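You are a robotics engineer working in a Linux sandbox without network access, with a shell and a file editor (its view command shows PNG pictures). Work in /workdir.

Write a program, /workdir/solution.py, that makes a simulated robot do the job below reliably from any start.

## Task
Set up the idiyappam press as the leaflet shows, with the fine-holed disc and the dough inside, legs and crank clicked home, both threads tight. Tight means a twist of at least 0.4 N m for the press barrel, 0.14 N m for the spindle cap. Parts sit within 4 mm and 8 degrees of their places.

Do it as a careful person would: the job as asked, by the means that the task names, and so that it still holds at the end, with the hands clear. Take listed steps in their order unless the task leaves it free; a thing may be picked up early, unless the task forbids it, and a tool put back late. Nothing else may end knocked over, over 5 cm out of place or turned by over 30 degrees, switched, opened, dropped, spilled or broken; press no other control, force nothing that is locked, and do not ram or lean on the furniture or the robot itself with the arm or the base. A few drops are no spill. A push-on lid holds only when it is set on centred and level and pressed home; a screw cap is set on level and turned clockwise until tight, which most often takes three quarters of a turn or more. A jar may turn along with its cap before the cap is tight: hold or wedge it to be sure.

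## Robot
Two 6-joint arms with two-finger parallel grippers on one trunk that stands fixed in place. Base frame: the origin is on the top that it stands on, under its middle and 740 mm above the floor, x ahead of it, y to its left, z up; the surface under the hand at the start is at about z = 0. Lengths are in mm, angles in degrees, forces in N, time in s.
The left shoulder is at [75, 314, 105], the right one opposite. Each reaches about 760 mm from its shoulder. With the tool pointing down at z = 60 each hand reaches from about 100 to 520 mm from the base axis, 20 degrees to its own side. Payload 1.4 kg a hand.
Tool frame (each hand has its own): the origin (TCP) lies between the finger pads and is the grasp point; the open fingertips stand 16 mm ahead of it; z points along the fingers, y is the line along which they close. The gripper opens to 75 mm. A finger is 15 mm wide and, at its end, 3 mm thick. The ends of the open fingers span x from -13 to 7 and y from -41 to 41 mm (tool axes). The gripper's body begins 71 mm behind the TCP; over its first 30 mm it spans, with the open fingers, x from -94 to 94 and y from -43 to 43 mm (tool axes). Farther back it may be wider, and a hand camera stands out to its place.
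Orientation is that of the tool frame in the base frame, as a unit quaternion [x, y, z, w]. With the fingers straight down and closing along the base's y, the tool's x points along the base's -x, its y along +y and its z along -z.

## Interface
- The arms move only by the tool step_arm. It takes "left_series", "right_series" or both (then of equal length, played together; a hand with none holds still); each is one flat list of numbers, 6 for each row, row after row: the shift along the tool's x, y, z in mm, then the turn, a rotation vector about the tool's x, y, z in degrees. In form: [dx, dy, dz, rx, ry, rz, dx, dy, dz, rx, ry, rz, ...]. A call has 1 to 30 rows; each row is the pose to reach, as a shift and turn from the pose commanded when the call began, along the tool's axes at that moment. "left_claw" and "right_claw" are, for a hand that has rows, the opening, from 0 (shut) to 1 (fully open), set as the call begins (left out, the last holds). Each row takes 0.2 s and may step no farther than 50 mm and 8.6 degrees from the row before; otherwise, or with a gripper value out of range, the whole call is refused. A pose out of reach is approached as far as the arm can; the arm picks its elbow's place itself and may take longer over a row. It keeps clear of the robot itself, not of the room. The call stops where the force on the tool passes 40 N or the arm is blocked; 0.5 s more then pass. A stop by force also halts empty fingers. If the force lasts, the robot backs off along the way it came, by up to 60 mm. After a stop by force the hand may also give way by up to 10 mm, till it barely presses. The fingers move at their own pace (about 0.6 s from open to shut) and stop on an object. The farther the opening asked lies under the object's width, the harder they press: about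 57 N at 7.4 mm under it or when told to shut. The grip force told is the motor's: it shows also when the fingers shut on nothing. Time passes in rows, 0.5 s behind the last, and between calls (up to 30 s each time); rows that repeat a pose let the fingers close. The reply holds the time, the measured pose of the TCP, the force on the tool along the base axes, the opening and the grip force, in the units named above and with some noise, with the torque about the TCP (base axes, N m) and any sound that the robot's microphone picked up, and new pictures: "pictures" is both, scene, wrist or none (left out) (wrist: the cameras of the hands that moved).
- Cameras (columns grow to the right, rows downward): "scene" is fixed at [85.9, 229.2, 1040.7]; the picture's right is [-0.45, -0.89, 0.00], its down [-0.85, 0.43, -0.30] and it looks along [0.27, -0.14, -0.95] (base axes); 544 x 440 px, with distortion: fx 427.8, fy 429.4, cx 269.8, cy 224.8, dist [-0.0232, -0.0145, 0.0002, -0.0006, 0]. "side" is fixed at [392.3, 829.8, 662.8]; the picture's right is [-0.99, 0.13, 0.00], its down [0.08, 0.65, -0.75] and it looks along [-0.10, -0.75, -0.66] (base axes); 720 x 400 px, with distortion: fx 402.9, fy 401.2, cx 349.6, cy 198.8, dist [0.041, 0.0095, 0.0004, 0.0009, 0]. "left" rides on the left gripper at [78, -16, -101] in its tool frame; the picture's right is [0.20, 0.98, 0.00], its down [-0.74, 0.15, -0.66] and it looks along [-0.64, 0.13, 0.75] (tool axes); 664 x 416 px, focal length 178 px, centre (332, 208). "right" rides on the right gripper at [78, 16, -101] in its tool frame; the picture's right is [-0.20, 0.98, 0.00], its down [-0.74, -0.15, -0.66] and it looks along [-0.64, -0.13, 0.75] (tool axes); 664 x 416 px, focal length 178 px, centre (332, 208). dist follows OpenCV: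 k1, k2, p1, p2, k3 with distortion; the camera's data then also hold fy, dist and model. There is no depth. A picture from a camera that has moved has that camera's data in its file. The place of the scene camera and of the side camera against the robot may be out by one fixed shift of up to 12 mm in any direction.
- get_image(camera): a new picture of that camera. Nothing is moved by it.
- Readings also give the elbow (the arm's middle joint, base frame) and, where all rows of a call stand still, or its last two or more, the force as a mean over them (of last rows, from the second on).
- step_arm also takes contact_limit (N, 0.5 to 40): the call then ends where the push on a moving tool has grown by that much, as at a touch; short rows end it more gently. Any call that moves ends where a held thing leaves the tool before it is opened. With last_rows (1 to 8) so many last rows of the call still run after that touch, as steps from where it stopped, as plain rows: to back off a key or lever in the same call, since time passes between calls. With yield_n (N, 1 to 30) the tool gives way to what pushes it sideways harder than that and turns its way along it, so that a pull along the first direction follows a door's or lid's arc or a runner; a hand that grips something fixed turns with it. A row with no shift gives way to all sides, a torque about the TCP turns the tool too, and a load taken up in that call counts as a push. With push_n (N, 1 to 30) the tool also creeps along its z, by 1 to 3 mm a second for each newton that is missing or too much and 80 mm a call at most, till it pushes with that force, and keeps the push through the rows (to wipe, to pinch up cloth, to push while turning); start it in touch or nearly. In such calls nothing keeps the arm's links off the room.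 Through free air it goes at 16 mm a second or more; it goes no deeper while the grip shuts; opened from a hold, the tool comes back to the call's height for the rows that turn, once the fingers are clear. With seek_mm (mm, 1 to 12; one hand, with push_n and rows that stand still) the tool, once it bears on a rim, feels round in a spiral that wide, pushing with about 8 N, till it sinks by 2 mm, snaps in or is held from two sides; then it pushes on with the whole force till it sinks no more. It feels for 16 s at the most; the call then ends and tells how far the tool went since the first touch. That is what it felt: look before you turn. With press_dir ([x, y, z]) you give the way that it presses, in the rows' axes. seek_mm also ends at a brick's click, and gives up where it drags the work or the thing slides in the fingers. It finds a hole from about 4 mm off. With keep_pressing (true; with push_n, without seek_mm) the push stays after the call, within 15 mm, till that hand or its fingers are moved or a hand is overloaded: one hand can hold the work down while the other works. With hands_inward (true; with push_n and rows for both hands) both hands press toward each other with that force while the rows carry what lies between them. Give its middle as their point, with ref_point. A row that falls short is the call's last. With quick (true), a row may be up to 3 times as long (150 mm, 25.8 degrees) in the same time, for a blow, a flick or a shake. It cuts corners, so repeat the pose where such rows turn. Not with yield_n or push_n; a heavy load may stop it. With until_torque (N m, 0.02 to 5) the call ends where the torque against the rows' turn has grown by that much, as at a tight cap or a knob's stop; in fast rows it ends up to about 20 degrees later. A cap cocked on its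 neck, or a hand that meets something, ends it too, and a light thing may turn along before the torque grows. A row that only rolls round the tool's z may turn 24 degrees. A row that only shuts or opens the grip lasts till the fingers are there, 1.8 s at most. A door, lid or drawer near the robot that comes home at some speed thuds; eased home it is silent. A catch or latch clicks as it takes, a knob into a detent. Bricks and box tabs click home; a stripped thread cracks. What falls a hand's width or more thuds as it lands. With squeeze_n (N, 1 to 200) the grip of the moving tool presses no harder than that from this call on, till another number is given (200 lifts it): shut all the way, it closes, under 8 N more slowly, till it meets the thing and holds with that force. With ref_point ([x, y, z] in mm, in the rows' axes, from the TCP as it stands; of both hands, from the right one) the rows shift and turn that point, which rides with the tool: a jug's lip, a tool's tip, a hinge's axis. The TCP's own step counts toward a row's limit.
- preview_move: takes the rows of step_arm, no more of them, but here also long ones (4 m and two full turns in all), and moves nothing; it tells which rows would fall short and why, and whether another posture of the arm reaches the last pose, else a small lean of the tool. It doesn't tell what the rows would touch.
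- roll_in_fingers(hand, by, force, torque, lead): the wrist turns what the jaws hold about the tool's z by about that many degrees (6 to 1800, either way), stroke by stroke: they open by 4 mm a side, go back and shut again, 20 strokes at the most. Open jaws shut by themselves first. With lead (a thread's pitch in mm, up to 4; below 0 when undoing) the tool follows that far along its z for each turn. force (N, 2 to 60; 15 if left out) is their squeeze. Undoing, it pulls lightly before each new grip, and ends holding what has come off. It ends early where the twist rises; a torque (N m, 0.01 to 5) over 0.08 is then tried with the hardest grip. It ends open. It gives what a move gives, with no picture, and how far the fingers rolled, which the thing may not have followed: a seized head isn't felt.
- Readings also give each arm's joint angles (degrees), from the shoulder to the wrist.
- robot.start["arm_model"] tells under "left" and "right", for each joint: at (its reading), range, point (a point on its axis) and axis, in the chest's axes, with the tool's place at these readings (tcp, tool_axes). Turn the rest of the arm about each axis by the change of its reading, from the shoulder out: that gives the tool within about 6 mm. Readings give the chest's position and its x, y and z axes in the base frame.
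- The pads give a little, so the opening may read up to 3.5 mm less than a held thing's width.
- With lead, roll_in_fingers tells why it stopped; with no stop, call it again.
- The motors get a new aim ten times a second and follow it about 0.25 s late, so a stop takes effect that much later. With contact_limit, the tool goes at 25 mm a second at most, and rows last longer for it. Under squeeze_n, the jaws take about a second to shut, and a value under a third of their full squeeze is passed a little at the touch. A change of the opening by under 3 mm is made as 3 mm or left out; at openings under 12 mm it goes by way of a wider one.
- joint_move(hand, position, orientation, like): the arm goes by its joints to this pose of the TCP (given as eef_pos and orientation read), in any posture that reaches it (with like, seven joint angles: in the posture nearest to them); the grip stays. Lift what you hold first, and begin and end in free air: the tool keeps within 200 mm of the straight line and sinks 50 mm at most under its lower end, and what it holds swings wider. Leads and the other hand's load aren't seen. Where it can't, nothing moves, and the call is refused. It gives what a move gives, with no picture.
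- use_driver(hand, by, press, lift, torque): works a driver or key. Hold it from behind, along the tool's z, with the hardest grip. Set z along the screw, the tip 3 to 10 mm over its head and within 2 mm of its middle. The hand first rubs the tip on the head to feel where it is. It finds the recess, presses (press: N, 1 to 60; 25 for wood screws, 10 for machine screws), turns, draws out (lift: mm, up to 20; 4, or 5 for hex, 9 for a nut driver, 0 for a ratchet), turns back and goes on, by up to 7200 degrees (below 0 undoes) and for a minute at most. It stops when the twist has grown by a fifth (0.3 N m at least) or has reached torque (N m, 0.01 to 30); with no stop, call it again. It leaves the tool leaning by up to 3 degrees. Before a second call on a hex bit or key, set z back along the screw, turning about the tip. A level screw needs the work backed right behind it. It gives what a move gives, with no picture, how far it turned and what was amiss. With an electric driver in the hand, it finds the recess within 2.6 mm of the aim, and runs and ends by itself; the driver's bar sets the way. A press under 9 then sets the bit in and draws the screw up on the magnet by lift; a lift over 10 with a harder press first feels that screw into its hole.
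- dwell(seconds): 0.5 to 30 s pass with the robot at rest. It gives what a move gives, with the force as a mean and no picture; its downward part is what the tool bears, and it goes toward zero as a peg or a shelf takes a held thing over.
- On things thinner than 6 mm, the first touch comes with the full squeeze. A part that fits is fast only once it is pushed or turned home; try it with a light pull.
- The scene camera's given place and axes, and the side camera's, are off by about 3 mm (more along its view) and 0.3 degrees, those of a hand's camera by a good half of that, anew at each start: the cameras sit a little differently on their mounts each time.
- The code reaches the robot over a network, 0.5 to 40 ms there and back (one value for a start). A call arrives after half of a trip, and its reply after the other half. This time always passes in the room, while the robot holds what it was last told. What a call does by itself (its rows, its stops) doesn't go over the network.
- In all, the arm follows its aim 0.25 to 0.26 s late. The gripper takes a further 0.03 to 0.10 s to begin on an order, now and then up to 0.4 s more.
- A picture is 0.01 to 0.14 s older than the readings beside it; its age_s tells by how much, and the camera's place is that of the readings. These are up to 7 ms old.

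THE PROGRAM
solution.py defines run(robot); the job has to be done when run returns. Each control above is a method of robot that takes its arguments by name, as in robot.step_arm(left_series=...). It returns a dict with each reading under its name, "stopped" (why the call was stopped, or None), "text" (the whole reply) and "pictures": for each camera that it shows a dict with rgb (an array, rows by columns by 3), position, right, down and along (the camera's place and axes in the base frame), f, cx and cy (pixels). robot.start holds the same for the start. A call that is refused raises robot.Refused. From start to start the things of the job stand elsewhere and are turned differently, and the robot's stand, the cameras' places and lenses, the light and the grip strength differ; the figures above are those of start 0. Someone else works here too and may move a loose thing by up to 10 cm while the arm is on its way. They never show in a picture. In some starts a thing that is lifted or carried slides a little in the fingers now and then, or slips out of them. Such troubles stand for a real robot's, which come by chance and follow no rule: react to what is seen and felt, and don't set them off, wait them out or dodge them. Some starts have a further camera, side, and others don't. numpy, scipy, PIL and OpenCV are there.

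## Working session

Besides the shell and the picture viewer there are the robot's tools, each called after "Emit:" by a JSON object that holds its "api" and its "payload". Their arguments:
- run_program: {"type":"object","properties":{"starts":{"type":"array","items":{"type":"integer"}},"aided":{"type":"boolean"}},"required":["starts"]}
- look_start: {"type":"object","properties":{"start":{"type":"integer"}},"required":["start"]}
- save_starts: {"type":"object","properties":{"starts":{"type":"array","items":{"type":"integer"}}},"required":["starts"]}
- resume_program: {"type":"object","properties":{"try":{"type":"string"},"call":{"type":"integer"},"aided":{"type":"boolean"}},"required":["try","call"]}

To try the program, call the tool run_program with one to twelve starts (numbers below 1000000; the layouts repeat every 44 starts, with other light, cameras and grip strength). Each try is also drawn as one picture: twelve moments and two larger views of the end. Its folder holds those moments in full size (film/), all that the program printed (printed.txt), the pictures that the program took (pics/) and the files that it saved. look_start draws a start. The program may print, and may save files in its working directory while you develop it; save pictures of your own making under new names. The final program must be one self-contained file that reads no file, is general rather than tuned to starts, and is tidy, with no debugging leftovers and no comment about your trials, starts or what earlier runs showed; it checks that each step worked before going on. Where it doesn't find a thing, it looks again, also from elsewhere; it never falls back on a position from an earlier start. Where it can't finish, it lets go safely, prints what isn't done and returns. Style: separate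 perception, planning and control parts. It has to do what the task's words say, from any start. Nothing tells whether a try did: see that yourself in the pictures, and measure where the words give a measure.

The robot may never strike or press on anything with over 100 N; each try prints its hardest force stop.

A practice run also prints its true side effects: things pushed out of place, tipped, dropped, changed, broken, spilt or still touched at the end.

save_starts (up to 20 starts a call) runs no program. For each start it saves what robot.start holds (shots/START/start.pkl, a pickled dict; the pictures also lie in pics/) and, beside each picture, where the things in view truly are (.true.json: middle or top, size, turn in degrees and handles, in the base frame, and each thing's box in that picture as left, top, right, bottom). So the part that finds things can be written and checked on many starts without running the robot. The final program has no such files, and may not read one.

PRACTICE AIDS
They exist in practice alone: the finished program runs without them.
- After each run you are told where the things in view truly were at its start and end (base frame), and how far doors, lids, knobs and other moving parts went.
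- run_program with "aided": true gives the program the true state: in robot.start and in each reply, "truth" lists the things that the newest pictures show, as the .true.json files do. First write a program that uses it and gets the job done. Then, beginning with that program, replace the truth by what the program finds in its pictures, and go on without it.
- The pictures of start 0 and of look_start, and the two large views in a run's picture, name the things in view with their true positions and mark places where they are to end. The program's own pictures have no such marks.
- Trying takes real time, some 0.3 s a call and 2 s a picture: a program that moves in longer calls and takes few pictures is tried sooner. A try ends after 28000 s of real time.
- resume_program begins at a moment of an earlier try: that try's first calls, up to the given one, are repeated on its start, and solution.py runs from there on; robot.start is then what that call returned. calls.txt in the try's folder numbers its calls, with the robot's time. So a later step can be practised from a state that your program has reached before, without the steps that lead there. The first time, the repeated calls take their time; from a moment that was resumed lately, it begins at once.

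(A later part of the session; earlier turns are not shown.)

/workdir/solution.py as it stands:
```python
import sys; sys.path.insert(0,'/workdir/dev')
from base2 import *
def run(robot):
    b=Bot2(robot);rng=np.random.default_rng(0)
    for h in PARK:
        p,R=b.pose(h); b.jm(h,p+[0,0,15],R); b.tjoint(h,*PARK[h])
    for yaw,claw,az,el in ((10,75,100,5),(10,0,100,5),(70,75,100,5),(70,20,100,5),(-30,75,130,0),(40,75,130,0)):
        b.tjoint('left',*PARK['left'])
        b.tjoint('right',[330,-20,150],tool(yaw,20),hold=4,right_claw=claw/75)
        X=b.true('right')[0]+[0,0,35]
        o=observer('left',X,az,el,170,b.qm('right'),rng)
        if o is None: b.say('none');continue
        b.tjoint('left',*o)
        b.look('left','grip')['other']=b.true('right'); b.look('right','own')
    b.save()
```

View /workdir/tmp/a.png

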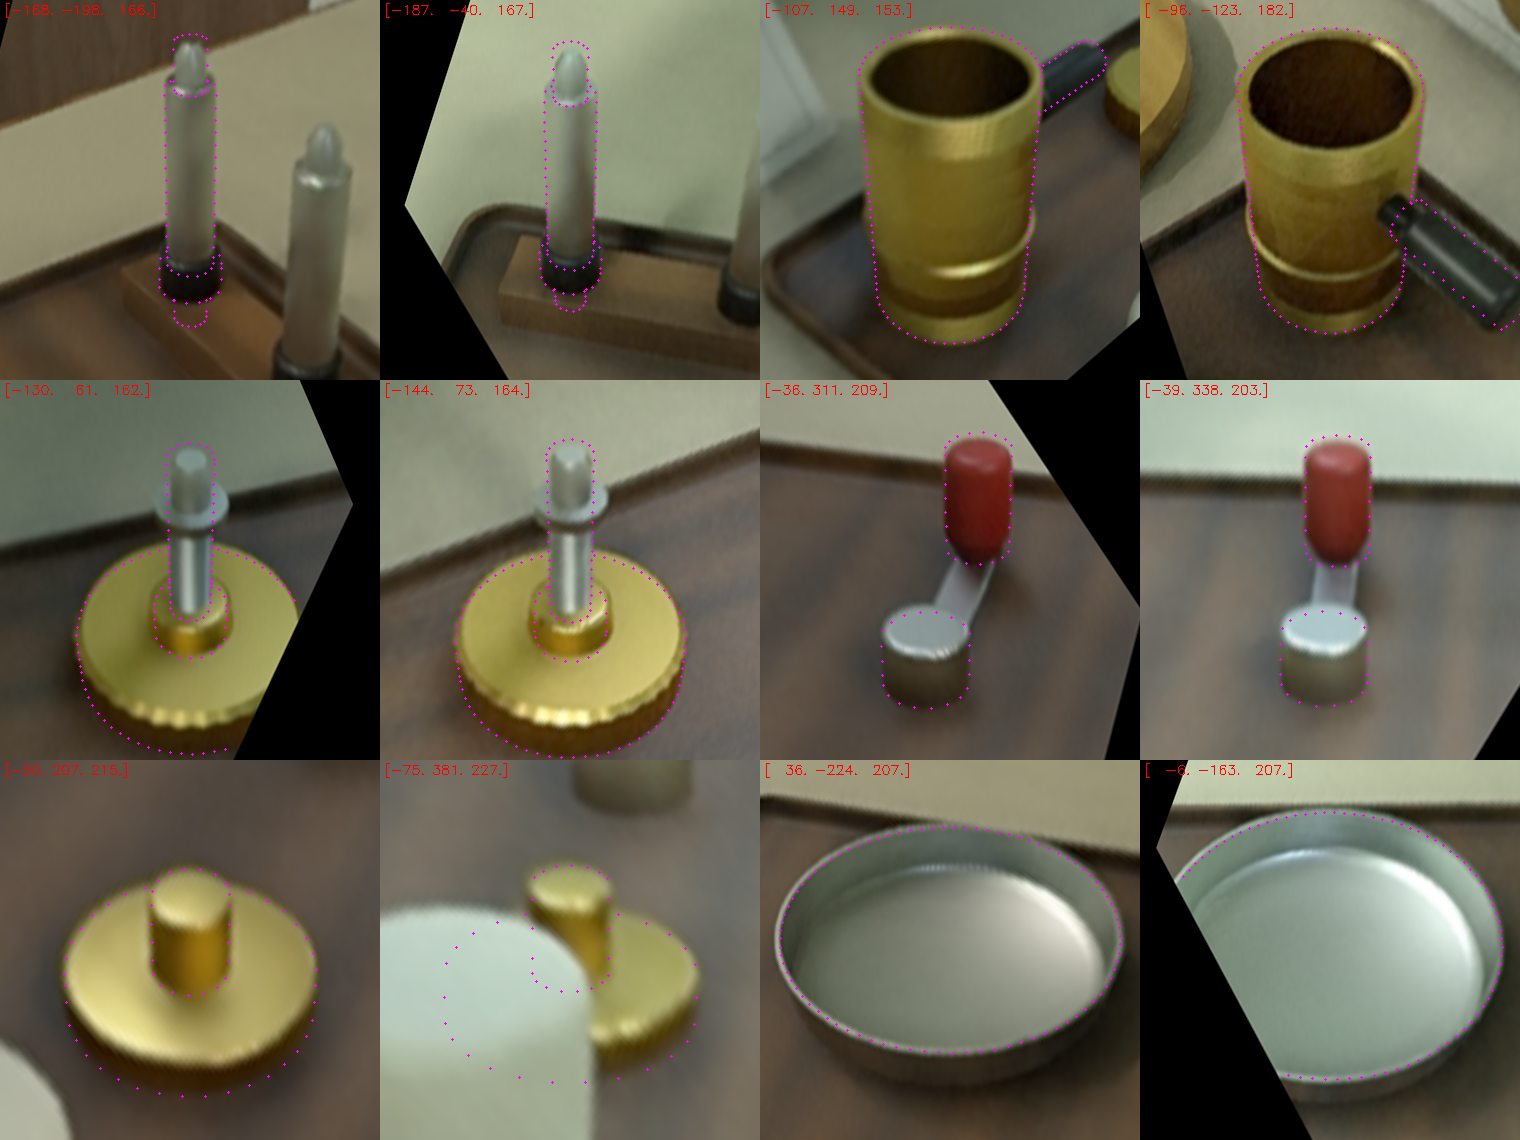

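```bash
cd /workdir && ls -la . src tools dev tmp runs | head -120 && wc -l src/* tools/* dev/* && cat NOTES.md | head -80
```

```text
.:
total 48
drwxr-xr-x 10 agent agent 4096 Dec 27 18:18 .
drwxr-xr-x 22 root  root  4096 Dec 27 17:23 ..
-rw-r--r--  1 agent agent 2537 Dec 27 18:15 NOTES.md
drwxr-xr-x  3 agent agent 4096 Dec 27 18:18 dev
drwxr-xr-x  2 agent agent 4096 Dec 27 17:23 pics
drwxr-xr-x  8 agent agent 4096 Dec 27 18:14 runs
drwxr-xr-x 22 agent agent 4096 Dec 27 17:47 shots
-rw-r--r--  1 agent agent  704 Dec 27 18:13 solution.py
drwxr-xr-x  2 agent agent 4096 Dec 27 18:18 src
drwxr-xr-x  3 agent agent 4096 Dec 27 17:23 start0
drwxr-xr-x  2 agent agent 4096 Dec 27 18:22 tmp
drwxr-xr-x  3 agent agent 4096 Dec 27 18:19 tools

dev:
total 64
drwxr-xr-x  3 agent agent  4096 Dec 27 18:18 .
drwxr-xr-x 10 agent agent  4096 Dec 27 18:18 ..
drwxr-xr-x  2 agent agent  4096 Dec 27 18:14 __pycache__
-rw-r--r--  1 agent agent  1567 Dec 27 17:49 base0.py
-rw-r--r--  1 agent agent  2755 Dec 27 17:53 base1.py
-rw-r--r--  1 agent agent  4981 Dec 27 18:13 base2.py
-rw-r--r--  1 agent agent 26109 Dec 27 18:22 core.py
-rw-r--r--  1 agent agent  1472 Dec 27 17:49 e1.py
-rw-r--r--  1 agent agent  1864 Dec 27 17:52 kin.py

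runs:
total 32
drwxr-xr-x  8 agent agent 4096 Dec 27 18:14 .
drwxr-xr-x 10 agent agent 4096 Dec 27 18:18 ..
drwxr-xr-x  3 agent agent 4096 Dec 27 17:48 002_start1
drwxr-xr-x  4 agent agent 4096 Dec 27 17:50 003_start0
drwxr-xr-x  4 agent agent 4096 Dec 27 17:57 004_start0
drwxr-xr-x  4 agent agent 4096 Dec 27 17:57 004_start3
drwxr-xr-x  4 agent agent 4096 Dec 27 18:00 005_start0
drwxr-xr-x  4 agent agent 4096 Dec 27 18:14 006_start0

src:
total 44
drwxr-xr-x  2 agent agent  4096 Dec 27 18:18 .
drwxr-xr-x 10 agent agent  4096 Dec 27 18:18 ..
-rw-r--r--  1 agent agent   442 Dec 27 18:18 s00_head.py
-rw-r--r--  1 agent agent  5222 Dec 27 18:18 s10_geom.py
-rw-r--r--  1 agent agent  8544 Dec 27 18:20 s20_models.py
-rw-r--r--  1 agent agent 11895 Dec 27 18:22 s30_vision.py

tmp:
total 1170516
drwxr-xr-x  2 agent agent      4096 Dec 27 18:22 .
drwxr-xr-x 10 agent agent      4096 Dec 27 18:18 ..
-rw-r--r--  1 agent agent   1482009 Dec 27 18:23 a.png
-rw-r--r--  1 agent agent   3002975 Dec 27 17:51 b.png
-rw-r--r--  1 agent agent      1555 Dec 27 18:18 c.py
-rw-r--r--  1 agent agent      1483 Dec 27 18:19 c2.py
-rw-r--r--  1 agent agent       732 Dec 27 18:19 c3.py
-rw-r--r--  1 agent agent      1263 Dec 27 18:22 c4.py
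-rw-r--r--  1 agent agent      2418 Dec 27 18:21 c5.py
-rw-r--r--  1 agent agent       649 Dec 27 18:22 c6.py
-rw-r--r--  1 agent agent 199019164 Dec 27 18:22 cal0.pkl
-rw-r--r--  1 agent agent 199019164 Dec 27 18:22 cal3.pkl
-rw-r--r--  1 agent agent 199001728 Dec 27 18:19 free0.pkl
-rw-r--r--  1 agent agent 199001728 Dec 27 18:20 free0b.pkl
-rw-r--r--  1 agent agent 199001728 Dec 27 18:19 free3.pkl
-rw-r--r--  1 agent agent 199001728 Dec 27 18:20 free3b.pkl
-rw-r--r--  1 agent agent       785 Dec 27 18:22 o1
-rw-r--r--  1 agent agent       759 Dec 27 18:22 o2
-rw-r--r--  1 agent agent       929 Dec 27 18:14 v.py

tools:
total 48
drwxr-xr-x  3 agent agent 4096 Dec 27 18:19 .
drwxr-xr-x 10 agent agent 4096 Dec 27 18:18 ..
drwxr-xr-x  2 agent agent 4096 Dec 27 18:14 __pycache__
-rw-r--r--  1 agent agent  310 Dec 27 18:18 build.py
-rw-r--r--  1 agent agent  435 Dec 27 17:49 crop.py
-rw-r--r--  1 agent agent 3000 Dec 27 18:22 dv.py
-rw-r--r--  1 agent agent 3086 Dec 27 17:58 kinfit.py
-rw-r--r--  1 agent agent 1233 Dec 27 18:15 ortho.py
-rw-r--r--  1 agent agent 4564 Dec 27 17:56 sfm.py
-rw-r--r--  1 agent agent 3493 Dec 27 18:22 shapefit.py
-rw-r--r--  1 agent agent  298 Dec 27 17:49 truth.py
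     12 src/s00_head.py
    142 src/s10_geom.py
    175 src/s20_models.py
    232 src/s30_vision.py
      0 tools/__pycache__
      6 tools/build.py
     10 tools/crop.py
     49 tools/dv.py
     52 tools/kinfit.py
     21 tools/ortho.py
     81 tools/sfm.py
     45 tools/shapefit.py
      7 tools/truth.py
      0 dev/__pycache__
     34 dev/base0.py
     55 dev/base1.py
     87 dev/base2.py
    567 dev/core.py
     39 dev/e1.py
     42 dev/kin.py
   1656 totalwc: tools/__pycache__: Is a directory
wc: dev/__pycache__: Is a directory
```

```bash
cd /workdir && cat src/s00_head.py src/s10_geom.py src/s20_models.py
```

```text
"""Sets up an idiyappam press with a two-armed robot, following the leaflet.

Lengths are in mm, angles in degrees, forces in N; poses are 4x4 matrices in the base frame.
The file is laid out as geometry, models of the things, perception, planning, control, the job.
"""
import itertools
from dataclasses import dataclass, field

import cv2
import numpy as np
from scipy.spatial import ConvexHull
from scipy.spatial.transform import Rotation
# ======================================================================================
# Geometry and kinematics
# ======================================================================================

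UP = np.array([0.0, 0.0, 1.0])


def rot(vector):
    """Rotation matrix of a rotation vector given in degrees."""
    return cv2.Rodrigues(np.radians(np.asarray(vector, float)))[0]


def rotvec(matrix):
    return Rotation.from_matrix(matrix[:3, :3]).as_rotvec(degrees=True)


def pose(place=(0, 0, 0), turn=None):
    matrix = np.eye(4)
    matrix[:3, 3] = place
    if turn is not None:
        matrix[:3, :3] = turn
    return matrix


def upright(place, yaw=0.0):
    return pose(place, rot([0, 0, yaw]))


def inverse(matrix):
    return pose(-matrix[:3, :3].T @ matrix[:3, 3], matrix[:3, :3].T)


def apply(matrix, points):
    return np.asarray(points, float) @ matrix[:3, :3].T + matrix[:3, 3]


def shifted(matrix, shift):
    return pose(shift) @ matrix


def turn_about(pivot, vector):
    """The motion that turns space about a point."""
    turn = rot(vector)
    return pose(pivot - turn @ pivot, turn)


def yaw_of(matrix):
    return np.degrees(np.arctan2(matrix[1, 0] - matrix[0, 1], matrix[0, 0] + matrix[1, 1]))


def lean_of(matrix):
    return np.degrees(np.arccos(np.clip(matrix[2, 2], -1, 1)))


def bearing(vector):
    return np.degrees(np.arctan2(vector[1], vector[0]))


def polar(radius, angle, z=0.0):
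    return np.array([radius * np.cos(np.radians(angle)), radius * np.sin(np.radians(angle)), z])


def wrap(angle, period=360.0):
    return (angle + period / 2) % period - period / 2


def norm(vector):
    return np.linalg.norm(vector, axis=-1)


def tool_turn(heading, tilt):
    """Fingers closing level, leaning from straight down toward the heading by the tilt."""
    return rot([0, 0, heading]) @ rot([0, 180 - tilt, 0])


class Kinematics:
    """One arm: base yaw, three parallel pitch joints, wrist yaw and wrist roll."""

    SHOULDER, UPPER_ARM, FOREARM, WRIST = (20, 0, 0), (0, 0, 264), (245, 0, 60), (74, 0, 0)
    TCP = np.array([44.0, 0.0, 166.3])
    FLANGE = rot([0, 90, 0])
    LOW = np.array([-148.0, -88, -66, -88, -88, -118])
    HIGH = np.array([148.0, 118, 85, 88, 88, 118])
    MASSES = (1.4, 1.0, 0.45, 0.35, 0.7)

    def __init__(self, base):
        self.base = np.asarray(base, float)

    def chain(self, q):
        """Points on the joints' axes, the axes, and the tool's pose."""
        points, axes = [self.base], [UP]
        turn, place = rot([0, 0, q[0]]), self.base
        for link, angle in zip((self.SHOULDER, self.UPPER_ARM, self.FOREARM), q[1:4]):
            place = place + turn @ link
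            points.append(place)
            axes.append(turn[:, 1])
            turn = turn @ rot([0, angle, 0])
        place = place + turn @ self.WRIST
        points += [place, place]
        axes.append(-turn[:, 2])
        turn = turn @ rot([0, 0, -q[4]])
        axes.append(turn[:, 0])
        turn = turn @ rot([q[5], 0, 0]) @ self.FLANGE
        return np.array(points), np.array(axes), pose(place + turn @ self.TCP, turn)

    def tool(self, q):
        return self.chain(q)[2]

    def jacobian(self, q, point):
        """Shift (mm) of a point on the tool and turn (degrees) for a degree of each joint."""
        points, axes, _ = self.chain(q)
        return np.vstack([np.radians(np.cross(axes, point - points).T), axes.T])

    def joints(self, tool):
        """Joint angles for a pose; beyond reach the elbow comes out straight, past its limit."""
        wrist = apply(tool, -self.TCP) - self.base
        yaw = bearing(wrist)
        hand = rot([0, 0, -yaw]) @ tool[:3, :3] @ self.FLANGE.T
        pitch = np.arctan2(-hand[2, 0], hand[0, 0])
        out = np.hypot(*wrist[:2]) - self.SHOULDER[0] - self.WRIST[0] * np.cos(pitch)
        up = wrist[2] + self.WRIST[0] * np.sin(pitch)
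        upper, fore, span = self.UPPER_ARM[2], norm(self.FOREARM), np.hypot(out, up)
        bend = np.arccos(np.clip((upper ** 2 + span ** 2 - fore ** 2) / (2 * upper * span), -1, 1))
        shoulder = np.pi / 2 - np.arctan2(up, out) - bend
        forearm = (np.arctan2(self.FOREARM[2], self.FOREARM[0])
                   - np.arctan2(up - upper * np.cos(shoulder), out - upper * np.sin(shoulder)))
        return np.r_[yaw, np.degrees([shoulder, forearm - shoulder, pitch - forearm,
                                      -np.arcsin(np.clip(hand[1, 0], -1, 1)),
                                      np.arctan2(-hand[1, 2], hand[1, 1])])]

    def margin(self, q):
        """Degrees to the nearest joint limit."""
        return min((q - self.LOW).min(), (self.HIGH - q).min())

    def gravity(self, q, load=0.0):
        """Torques (N m) that the arm's weight, and a load (kg) at the TCP, put on the joints."""
        points, axes, tool = self.chain(q)
        centres = [*(points[1:4] + points[2:5]) / 2, points[4], apply(tool, (-35, 0, -85))]
        weights = [*zip(range(1, 6), self.MASSES, centres), (5, load, tool[:3, 3])]
        lever = np.cross(UP, axes)
        return np.array([sum(-9.81e-3 * mass * (centre - points[j]) @ lever[j]
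                             for link, mass, centre in weights if link >= j) for j in range(6)])
# ======================================================================================
# Models of the things: convex solids in each thing's own frame, z up from its foot
# ======================================================================================

LEG_CIRCLE = 62.0
LEG_SPOTS = [polar(LEG_CIRCLE, angle) for angle in (90, 210, 330)]


class Hull:
    """A convex solid that hides what lies behind it."""

    def __init__(self, corners, grown=0.0):
        corners = np.asarray(corners, float)
        self.planes = np.unique(ConvexHull(corners).equations.round(3), axis=0)
        self.planes[:, 3] -= grown
        self.centre = (corners.min(0) + corners.max(0)) / 2
        self.radius = norm(corners - self.centre).max() + max(grown, 0.0)

    def hides(self, eye, points):
        rays = points - eye
        along = ((self.centre - eye) @ rays.T / (rays ** 2).sum(1)).clip(0, 1)
        hidden = norm(eye + along[:, None] * rays - self.centre) < self.radius
        if hidden.any():
            slope = rays[hidden] @ self.planes[:, :3].T
            slope[slope == 0] = 1e-9
            cut = -(self.planes[:, :3] @ eye + self.planes[:, 3]) / slope
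            enter = np.where(slope < 0, cut, 0).max(1)
            hidden[hidden] = enter < np.where(slope > 0, cut, 1).min(1).clip(max=1)
        return hidden


class Prism:
    """A convex polygon (or a single point) rounded by a radius and drawn up from z0 to z1."""

    def __init__(self, radius, z0, z1, colour=None, corners=((0, 0),), foot_radius=None,
                 frame=np.eye(4), edges="top foot sides"):
        self.radius, self.z0, self.z1, self.colour = radius, z0, z1, colour
        self.foot_radius = foot_radius or radius
        self.frame, self.edges = frame, edges
        self.corners = np.array([(x, y, 0.0) for x, y, *_ in corners])
        core, normal = self.outline(max(radius / 4, 1.0), straights=False)
        self.hull = Hull(apply(frame, np.vstack(self.rims(core, normal))), grown=-0.4)

    def outline(self, step, straights=True):
        """Core points and outward normals round the outline, counterclockwise."""
        count, core, angles = len(self.corners), [], []
        for i, corner in enumerate(self.corners):
            ahead = self.corners[(i + 1) % count] - corner
            first = bearing(corner - self.corners[i - 1]) - 90
            sweep = (bearing(ahead) - 90 - first) % 360 or 360
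            steps = max(int(np.radians(sweep) * self.radius / step), int(sweep / 24), 2)
            core += [corner] * steps
            angles += list(first + sweep * np.arange(steps) / steps)
            steps = int(np.ceil(norm(ahead) / step)) if straights else int(count > 1)
            core += [corner + ahead * k / steps for k in range(steps)]
            angles += [first + sweep] * steps
        angles = np.radians(angles)
        return np.array(core), np.c_[np.cos(angles), np.sin(angles), 0 * angles]

    def rims(self, core, normal):
        return (core + normal * self.foot_radius + UP * self.z0,
                core + normal * self.radius + UP * self.z1)

    def contour(self, eye, step):
        """Points and tangents of the outline as seen from an eye."""
        eye = apply(inverse(self.frame), eye)
        core, normal = self.outline(step)
        foot, top = self.rims(core, normal)
        flare = (self.radius - self.foot_radius) / (self.z1 - self.z0)
        facing = ((eye - top) * (normal - flare * UP)).sum(1)
        tangent = np.cross(UP, normal)
        points, tangents = [np.zeros((0, 3))], [np.zeros((0, 3))]
        for name, rim, face_seen in (("top", top, eye[2] > self.z1), ("foot", foot, eye[2] < self.z0)):
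            if name in self.edges:
                keep = (facing > 0) != face_seen
                if name == "top" and "crease" in self.edges:
                    keep |= facing > 0
                points.append(rim[keep])
                tangents.append(tangent[keep])
        if "sides" in self.edges:
            count = int((self.z1 - self.z0) / step)
            for i in np.flatnonzero((facing > 0) != (np.roll(facing, 1) > 0)):
                share = facing[i] / (facing[i] - facing[i - 1])
                between = normal[i] + share * (normal[i - 1] - normal[i])
                low, high = self.rims(core[i], between / norm(between))
                points.append(low + np.outer((np.arange(count) + 0.5) / max(count, 1), high - low))
                tangents.append(np.tile((high - low) / norm(high - low), (count, 1)))
        return apply(self.frame, np.vstack(points)), np.vstack(tangents) @ self.frame[:3, :3].T

    def surface(self, count):
        """Points spread through the solid, which show its colour from any side."""
        core, normal = self.outline(max(self.radius / 3, 1.0))
        pick = np.linspace(0, len(core), count, endpoint=False).astype(int)
        spread = (np.arange(count) * 0.618) % 1
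        rise = 0.15 + 0.8 * ((np.arange(count) * 0.382 + 0.3) % 1)
        middle = self.corners.mean(0)
        rim = core[pick] + normal[pick] * self.radius
        points = middle + (rim - middle) * (0.5 + 0.35 * spread[:, None])
        return apply(self.frame, points + np.outer(self.z0 + rise * (self.z1 - self.z0), UP))


@dataclass
class Shape:
    solids: list
    holes: list = field(default_factory=list)      # (x, y, z, radius) of circles seen from above
    period: float = 0.0                            # yaw after which it looks the same; 0 if round

    def contour(self, eye, step):
        parts = [solid.contour(eye, step) for solid in self.solids]
        for x, y, z, radius in self.holes:
            if eye[2] > z + 0.1 * np.hypot(eye[0] - x, eye[1] - y):
                count = max(int(2 * np.pi * radius / step), 20)
                angles = np.arange(count) * 2 * np.pi / count
                normal = np.c_[np.cos(angles), np.sin(angles), 0 * angles]
                parts.append((normal * radius + (x, y, z), np.cross(UP, normal)))
        source = np.repeat(np.arange(len(parts)), [len(points) for points, _ in parts])
        return np.vstack([p for p, _ in parts]), np.vstack([t for _, t in parts]), source


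def box_corners(half_x, half_y):
    return [(half_x, half_y), (-half_x, half_y), (-half_x, -half_y), (half_x, -half_y)]


SHAPES = {
    "tray": Shape([Prism(14.8, 1.8, 10.7, "dark", box_corners(135, 120))], period=180),
    "board": Shape([Prism(81.8, 0.8, 20, "yellow")],
                   [(x, y, 20, 5.2) for x, y, _ in LEG_SPOTS], period=120),
    "leg": Shape([Prism(5, 0, 13), Prism(9.5, 13, 21, "dark"), Prism(7, 21, 80), Prism(4.5, 80, 94)]),
    "dish": Shape([Prism(48, 0, 19, "pale", foot_radius=44, edges="top crease")]),
    "bracket": Shape([Prism(11.9, 0, 5, "yellow", LEG_SPOTS, edges="top crease"), Prism(29, 5, 21)],
                     [(x, y, 5, 4.8) for x, y, _ in LEG_SPOTS], period=120),
    "disc": Shape([Prism(23.7, 0, 4.2, "yellow", edges="top crease")]),
    "barrel": Shape([Prism(23.5, 0, 80, "yellow"),
                     Prism(6, 30, 66.5, "dark", frame=pose((0, 0, 55), rot([0, 90, 0])))], period=360),
    "dough": Shape([Prism(19, 0, 54, "pale")]),
    "piston": Shape([Prism(20, 0, 8, "yellow"), Prism(6, 8, 24, "yellow")]),
    "cap": Shape([Prism(29, 0, 12, "yellow"), Prism(9, 12, 22, "yellow"), Prism(5, 22, 70)]),
    "crank": Shape([Prism(11, 0, 14), Prism(9, 6, 38, "red", [(56, 0)])], period=360),
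}


@dataclass(eq=False)
class Thing:
    kind: str
    pose: np.ndarray

    @property
    def shape(self):
        return SHAPES[self.kind]

    @property
    def place(self):
        return self.pose[:3, 3].copy()

    def hulls(self):
        if self.kind == "tray":
            return []
        return [(solid.hull, self.pose) for solid in self.shape.solids]


def finger_hull(side):
    """A shut finger in the tool frame, on the +y or the -y side."""
    corners = [(7, 17, 3), (-9, 17, 3), (11, -57, 30), (-64, -35, 20), (-92, -57, 30)]
    return Hull([(x, side * y, z) for x, z, thick in corners for y in (0, thick)], grown=2.0)


FINGERS = {side: finger_hull(side) for side in (1, -1)}
PALM = [Hull([(x, y, z) for x in (-94, 11) for y in (-48, 48) for z in (-57, -88)], grown=2.0),
        Hull([polar(31, a, z) - (44, 0, 0) for a in range(0, 360, 30) for z in (-88, -215)])]
CAMERA_STALK = Hull([(x, y, z) for x in (-20, 100) for y in (-28, 28) for z in (-85, -130)])


def gripper_hulls(tool, gap):
    return ([(hull, tool @ pose((0, side * gap / 2, 0))) for side, hull in FINGERS.items()]
            + [(hull, tool) for hull in PALM])
```

```bash
cd /workdir && cat src/s30_vision.py tools/dv.py tools/build.py
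```

```text
# ======================================================================================
# Perception: pictures, and the fitting of the models' outlines to them
# ======================================================================================

def camera_pose(picture):
    axes = np.array([picture["right"], picture["down"], picture["along"]], float).T
    return pose(picture["position"], Rotation.from_matrix(axes).as_matrix())


def sample(image, pixels, mode=cv2.INTER_LINEAR):
    """Image values at an array of pixel positions, zero outside the image."""
    flat = pixels.reshape(-1, 2).astype(np.float32)
    padded = np.zeros((-(-len(flat) // 1024) * 1024, 2), np.float32)
    padded[:len(flat)] = flat
    values = cv2.remap(image, padded.reshape(-1, 1024, 2), None, mode)
    return values.reshape(len(padded), *image.shape[2:])[:len(flat)].reshape(
        pixels.shape[:-1] + image.shape[2:])


class Rig:
    """What is learnt about one camera and, for a hand's camera, about the arm that bears it."""

    SAG = np.array([0.0, 0.05, 0.02, 0.35, 0.3, 0.0])          # degrees for each N m
    PLAY = np.array([0.14, 0.03, 0.01, 0.02, 0.08, 0.06])      # degrees that a link trails its motor
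    ARM_SPREAD = (1, 1, 1, 2.5, 2.5, 2.5, 2, 2, 2, 0.2, 0.2, 0.2, 10, 8, 4, 0.8, 0.8, 0.01)
    FIXED_SPREAD = (1e-3,) * 6 + (8, 8, 8, 0.4, 0.4, 0.4) + (1e-3,) * 6

    def __init__(self, mount, kinematics=None):
        self.mount, self.kinematics = mount, kinematics
        self.errors = np.zeros(18)     # joint zeros; shift and turn of the camera; of the arm's foot
        self.spread = np.array(self.ARM_SPREAD if kinematics else self.FIXED_SPREAD, float)
        self.table_colour = None

    def bend(self, q, drag=0.0, load=0.0):
        """How far the links lie from their motors, by weight and by play in the gears."""
        return self.SAG * self.kinematics.gravity(q, load) - self.PLAY * drag

    def foot(self):
        return shifted(turn_about(self.kinematics.base, self.errors[15:]), self.errors[12:15])

    def camera(self):
        return self.mount @ pose(self.errors[6:9], rot(self.errors[9:12]))

    def chain(self, q):
        """As the kinematics' chain, with the errors taken in."""
        points, axes, tool = self.kinematics.chain(q + self.errors[:6])
        foot = self.foot()
        return apply(foot, points), axes @ foot[:3, :3].T, foot @ tool


def twists_about(pivot, axes):
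    """Twists (columns) of a mm along each axis, then of a degree about each axis."""
    return np.c_[np.r_[axes.T, np.zeros((3, 3))], np.radians(np.c_[np.cross(pivot, axes), axes].T)]


class View:
    """One picture with the pose of its camera and what stood in its way."""

    def __init__(self, picture, rig, joints=None, screens=()):
        self.rig, self.joints, self.screens = rig, joints, list(screens)
        self.jitter = np.zeros(6)
        self.image = cv2.GaussianBlur(picture["rgb"].astype(np.float32), (0, 0), 0.6)
        self.size = np.array(self.image.shape[1::-1])
        self.focal = np.array([picture["f"], picture.get("fy", picture["f"])])
        self.centre = np.array([picture["cx"], picture["cy"]]) - 0.5
        self.dist = picture.get("dist")
        self.own_hulls, self.maps = [], {}
        self.update()

    def update(self):
        """Works out the camera's pose, and how it moves with each unknown of the rig."""
        self.twists = np.zeros((6, 18))
        self.tool = np.eye(4)
        if self.joints is not None:
            points, axes, self.tool = self.rig.chain(self.joints + self.jitter)
            self.twists[:, :6] = np.radians(np.c_[np.cross(points, axes), axes].T)
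            self.twists[:, 12:] = twists_about(points[0], np.eye(3))
        self.pose = self.tool @ self.rig.camera()
        self.eye = self.pose[:3, 3]
        self.twists[:, 6:12] = twists_about(self.eye, self.pose[:3, :3].T)

    def project(self, points):
        local = (points - self.eye) @ self.pose[:3, :3]
        flat = local[..., :2] / np.maximum(local[..., 2:], 1e-3)
        if self.dist is not None:
            k1, k2, p1, p2, k3 = self.dist
            x, y = np.moveaxis(flat.clip(-1.2, 1.2), -1, 0)
            r2 = x * x + y * y
            gain = 1 + r2 * (k1 + r2 * (k2 + r2 * k3))
            flat = np.stack([x * gain + 2 * p1 * x * y + p2 * (r2 + 2 * x * x),
                             y * gain + 2 * p2 * x * y + p1 * (r2 + 2 * y * y)], -1)
        return flat.clip(-50, 50) * self.focal + self.centre

    def inside(self, pixels, border=4):
        return ((pixels > border) & (pixels < self.size - 1 - border)).all(-1)

    def visible(self, points, things=()):
        """Which points lie in the picture and are hidden by neither the robot nor the things."""
        seen = self.inside(self.project(points))
        hulls = self.screens + [(hull, self.tool @ frame) for hull, frame in self.own_hulls]
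        for hull, frame in hulls + [item for thing in things for item in thing.hulls()]:
            if seen.any():
                back = inverse(frame)
                seen[seen] = ~hull.hides(apply(back, self.eye), apply(back, points[seen]))
        return seen

    def contour(self, thing, things, count=220):
        """Visible outline of a thing: points and tangents in its own frame, and their solids."""
        eye = apply(inverse(thing.pose), self.eye)
        step = 2.0 * norm(eye) / self.focal[0]
        points, tangents, source = thing.shape.contour(eye, max(step, 1.2))
        keep = np.flatnonzero(self.visible(apply(thing.pose, points), {thing, *things}))
        if len(keep) > count:
            rank = np.concatenate([(np.arange(n) + 0.5) % (n / min(n, count // 3)) < 1
                                   for n in np.unique(source[keep], return_counts=True)[1]])
            keep = keep[rank]
        return points[keep], tangents[keep], source[keep]

    def normals(self, points, tangents):
        pixels = self.project(points)
        along = self.project(points + 0.5 * tangents) - pixels
        along /= np.maximum(norm(along), 1e-9)[..., None]
        return pixels, along[..., ::-1] * (1, -1)

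    def edge_profiles(self, pixels, normals, reach):
        """Contrast of edges across each outline point, at half-pixel steps."""
        steps = np.arange(-2 * reach - 2, 2 * reach + 3) / 2
        line = pixels[:, None] + steps[:, None] * normals[:, None]
        side = 0.8 * normals[:, None, ::-1] * (1, -1)
        colours = sum(sample(self.image, line + k * side, cv2.INTER_CUBIC) for k in (-1, 0, 1)) / 3
        slope = norm(colours[:, 2:] - colours[:, :-2])
        slope[~(self.inside(line[:, 2:], 1) & self.inside(line[:, :-2], 1))] = 0
        level = norm(colours[:, 1:-1])
        return steps[1:-1], slope, slope / (0.035 * level + 3.0)

    def nearest_edges(self, pixels, normals, reach):
        """Offset of the likeliest edge from each outline point, and how distinct it is."""
        steps, slope, contrast = self.edge_profiles(pixels, normals, int(np.ceil(reach)))
        left, mid, right = slope[:, :-2], slope[:, 1:-1], slope[:, 2:]
        clear = contrast[:, 1:-1] ** 2 / (1 + contrast[:, 1:-1] ** 2)
        merit = (((mid > left) & (mid >= right)) * clear * np.sqrt(mid)
                 * np.exp(-2 * (steps[1:-1] / reach) ** 2))
        best = np.arange(len(pixels)), merit.argmax(1)
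        bend = np.minimum(left[best] - 2 * mid[best] + right[best], -1e-6)
        offset = steps[1:-1][best[1]] + (0.25 * (left[best] - right[best]) / bend).clip(-0.5, 0.5)
        return offset, np.where(merit[best] > 0, clear[best], 0.0)

    def leverage(self, points, normals):
        """Pixels that each point moves along its normal for a twist of space (mm, radians)."""
        local = (points - self.eye) @ self.pose[:3, :3]
        scaled = normals * self.focal / local[:, 2:]
        pull = np.c_[scaled, -(scaled * local[:, :2]).sum(1) / local[:, 2]] @ self.pose[:3, :3].T
        return np.c_[pull, np.cross(points, pull)]

    def support(self, thing, things=()):
        """Share of a thing's visible outline that lies on an edge, and the number of points."""
        points, tangents, _ = self.contour(thing, things)
        if len(points) < 8:
            return 0.0, 0
        pixels, normals = self.normals(apply(thing.pose, points), tangents @ thing.pose[:3, :3].T)
        offset, clear = self.nearest_edges(pixels, normals, 1.5)
        return float(np.mean(clear * np.exp(-0.5 * (offset / 0.7) ** 2))), len(points)


class Freedom:
    """How far a set of things may have moved together: spreads of shift and turn about a frame."""

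    def __init__(self, things, spread, frame=None):
        self.things, self.spread = list(things), np.maximum(np.array(spread, float), 1e-3)
        self.frame = pose(self.things[0].place) if frame is None else frame
        self.value = np.zeros(6)

    def twists(self):
        return twists_about(self.frame[:3, 3], self.frame[:3, :3].T)

    def move(self, step):
        motion = self.frame @ pose(step[:3], rot(step[3:])) @ inverse(self.frame)
        for thing in self.things:
            thing.pose = motion @ thing.pose
        self.frame = shifted(self.frame, self.frame[:3, :3] @ step[:3])
        self.value += step


def on_table(thing, shift, yaw):
    return Freedom([thing], (shift, shift, 0, 0, 0, yaw if thing.shape.period else 0))


JITTER = np.array([0.10, 0.06, 0.06, 0.10, 0.10, 0.10])        # joint errors that no model explains


def fit(views, things, freedoms, reaches=(3, 2, 1.5), rigs=(), others=(), jitter=1.0):
    """Moves things, views and, if given, the rigs' errors till outlines lie on the edges.

    Reaches are the search ranges in pixels of the successive rounds; others only hide things.
    """
    spreads = ([free.spread for free in freedoms] + [JITTER * jitter] * len(views)
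               + [rig.spread for rig in rigs])
    bounds = np.cumsum([0] + [len(spread) for spread in spreads])
    slot = {id(owner): np.arange(bounds[i], bounds[i + 1])
            for i, owner in enumerate([*freedoms, *views, *rigs])}
    prior = np.concatenate(spreads) ** -2.0
    for reach in reaches:
        pairs = [(view, thing, *view.contour(thing, [*things, *others])[:2])
                 for view in views for thing in things]
        for _ in range(3):
            value = np.concatenate([free.value for free in freedoms] + [view.jitter for view in views]
                                   + [rig.errors for rig in rigs])
            matrix, gradient = np.diag(prior), -prior * value
            for view, thing, points, tangents in pairs:
                if len(points) < 6:
                    continue
                points = apply(thing.pose, points)
                pixels, normals = view.normals(points, tangents @ thing.pose[:3, :3].T)
                offset, clear = view.nearest_edges(pixels, normals, reach)
                weight = clear / (1 + (offset / (0.35 * reach)) ** 2)
                weight *= min(1.0, 40 / len(points)) / (0.3 * reach) ** 2
                blocks = [(free, free.twists()) for free in freedoms if thing in free.things]
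                blocks.append((view, -view.twists[:, :6]))
                if view.rig in rigs:
                    blocks.append((view.rig, -view.twists))
                rows = view.leverage(points, normals) @ np.hstack([twists for _, twists in blocks])
                index = np.concatenate([slot[id(owner)] for owner, _ in blocks])
                matrix[np.ix_(index, index)] += rows.T @ (rows * weight[:, None])
                gradient[index] += rows.T @ (weight * offset)
            step = np.linalg.solve(matrix, gradient)
            for free in freedoms:
                free.move(step[slot[id(free)]])
            for rig in rigs:
                rig.errors += step[slot[id(rig)]]
            for view in views:
                view.jitter += step[slot[id(view)]]
                view.update()
"""dev helpers on top of core"""
import sys,pickle,json,glob,time
sys.path.insert(0,'/workdir/dev');sys.path.insert(0,'/workdir/tools')
from core import *
np.set_printoptions(precision=2,suppress=True,linewidth=200)
NAMES={'round press board':'board','noodle dish':'dish','three-cornered bracket':'bracket','rice dough roll':'dough','brass piston':'piston','press leg':'leg','press barrel':'barrel','spindle cap':'cap','press crank':'crank','dark tray':'tray','fine-holed disc':'disc','slotted disc':'disc','star-holed disc':'disc'}
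def from_truth(T):
    out=[]
    for t in T:
        if t['name'] not in NAMES: continue
        k=NAMES[t['name']];P=upright([*t['centre'][:2],t['foot_top_z'][0]],t['yaw'])
        P=P@pose([{'barrel':-21.5,'crank':-27}.get(k,0),-15.5*(k=='bracket'),0])
        th=Thing(k,P);th.name=t['name'];out.append(th)
    return out
def virtual(view,X,half=60,s=6,things=(),others=(),gamma=.7,up=UP):
    c=view.eye;X=np.array(X,float);z=X-c;D=norm(z);z=z/D
    x=np.cross(z,up);x/=norm(x);y=np.cross(z,x)
    n=int(half*s);g=(np.arange(2*n)-n)/s;u,v=np.meshgrid(g,g)
    im=sample(view.image,view.project(X+u[...,None]*x+v[...,None]*y),cv2.INTER_CUBIC)[:,:,::-1]
    im=np.ascontiguousarray((255*(im.clip(0,255)/255)**gamma).astype(np.uint8))
    for th in things:
        p,_,_=view.contour(th,[*things,*others],2000);w=apply(th.pose,p)-c
        for a in np.c_[w@x,w@y]/(w@z)[:,None]*D*s+n: cv2.circle(im,(int(round(a[0])),int(round(a[1]))),1 if s>3 else 0,(255,0,255),-1)
    return im
def overlay(view,things,s=1):
    im=cv2.resize(np.ascontiguousarray((255*(view.image[:,:,::-1].clip(0,255)/255)**.7).astype(np.uint8)),None,fx=s,fy=s)
    for th in things:
        p,_,_=view.contour(th,things,2000)
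        for a in (view.project(apply(th.pose,p))+.5)*s-.5: cv2.circle(im,(int(round(a[0])),int(round(a[1]))),0,(255,0,255),-1)
    return im
def sheet(ims,cols,f='/workdir/tmp/a.png'):
    H=max(i.shape[0] for i in ims);W=max(i.shape[1] for i in ims)
    ims=[np.pad(i,((0,H-i.shape[0]),(0,W-i.shape[1]),(0,0))) for i in ims]
    while len(ims)%cols: ims.append(ims[0]*0)
    cv2.imwrite(f,np.vstack([np.hstack(ims[r:r+cols]) for r in range(0,len(ims),cols)]))
def label(im,t): cv2.putText(im,str(t),(4,14),0,.45,(0,0,255));return im
KIN={'left':Kinematics([60,300,105]),'right':Kinematics([60,-300,105])}
def oldviews(run,lenses,tags=None):
    import kin
    log,pics=pickle.load(open(run+'/log.pkl','rb'));V=[]
    for p in pics:
        h=p['cam']
        if h not in KIN or (tags and p['tag'] not in tags): continue
        st=p['state'];K=KIN[h];T=pose(st[h+'_eef_pos'],Rotation.from_quat(st[h+'_orientation']).as_matrix())
        if h not in lenses: lenses[h]=Rig(inverse(T)@camera_pose(p),K)
        L=lenses[h];q=(K.joints(T)+kin.canon(h,st[h+'_joint angles']))/2
        drag=np.tanh((kin.ik(h,*p['cmd'][h])-q)/.15)
        v=View(p,L,q+L.bend(q,drag));v.own_hulls=gripper_hulls(np.eye(4),st[h+'_finger_gap']);v.h=h;v.tag=p['tag'];V.append(v)
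    return V
import glob,sys
src='\n\n'.join(open(f).read() for f in sorted(glob.glob('/workdir/src/s*.py')))
open('/workdir/dev/core.py','w').write(src)
if len(sys.argv)>1:
    extra='' if sys.argv[1]=='final' else ''.join('\n\n'+open(f).read() for f in sys.argv[1:])
    open('/workdir/solution.py','w').write(src+extra)
```

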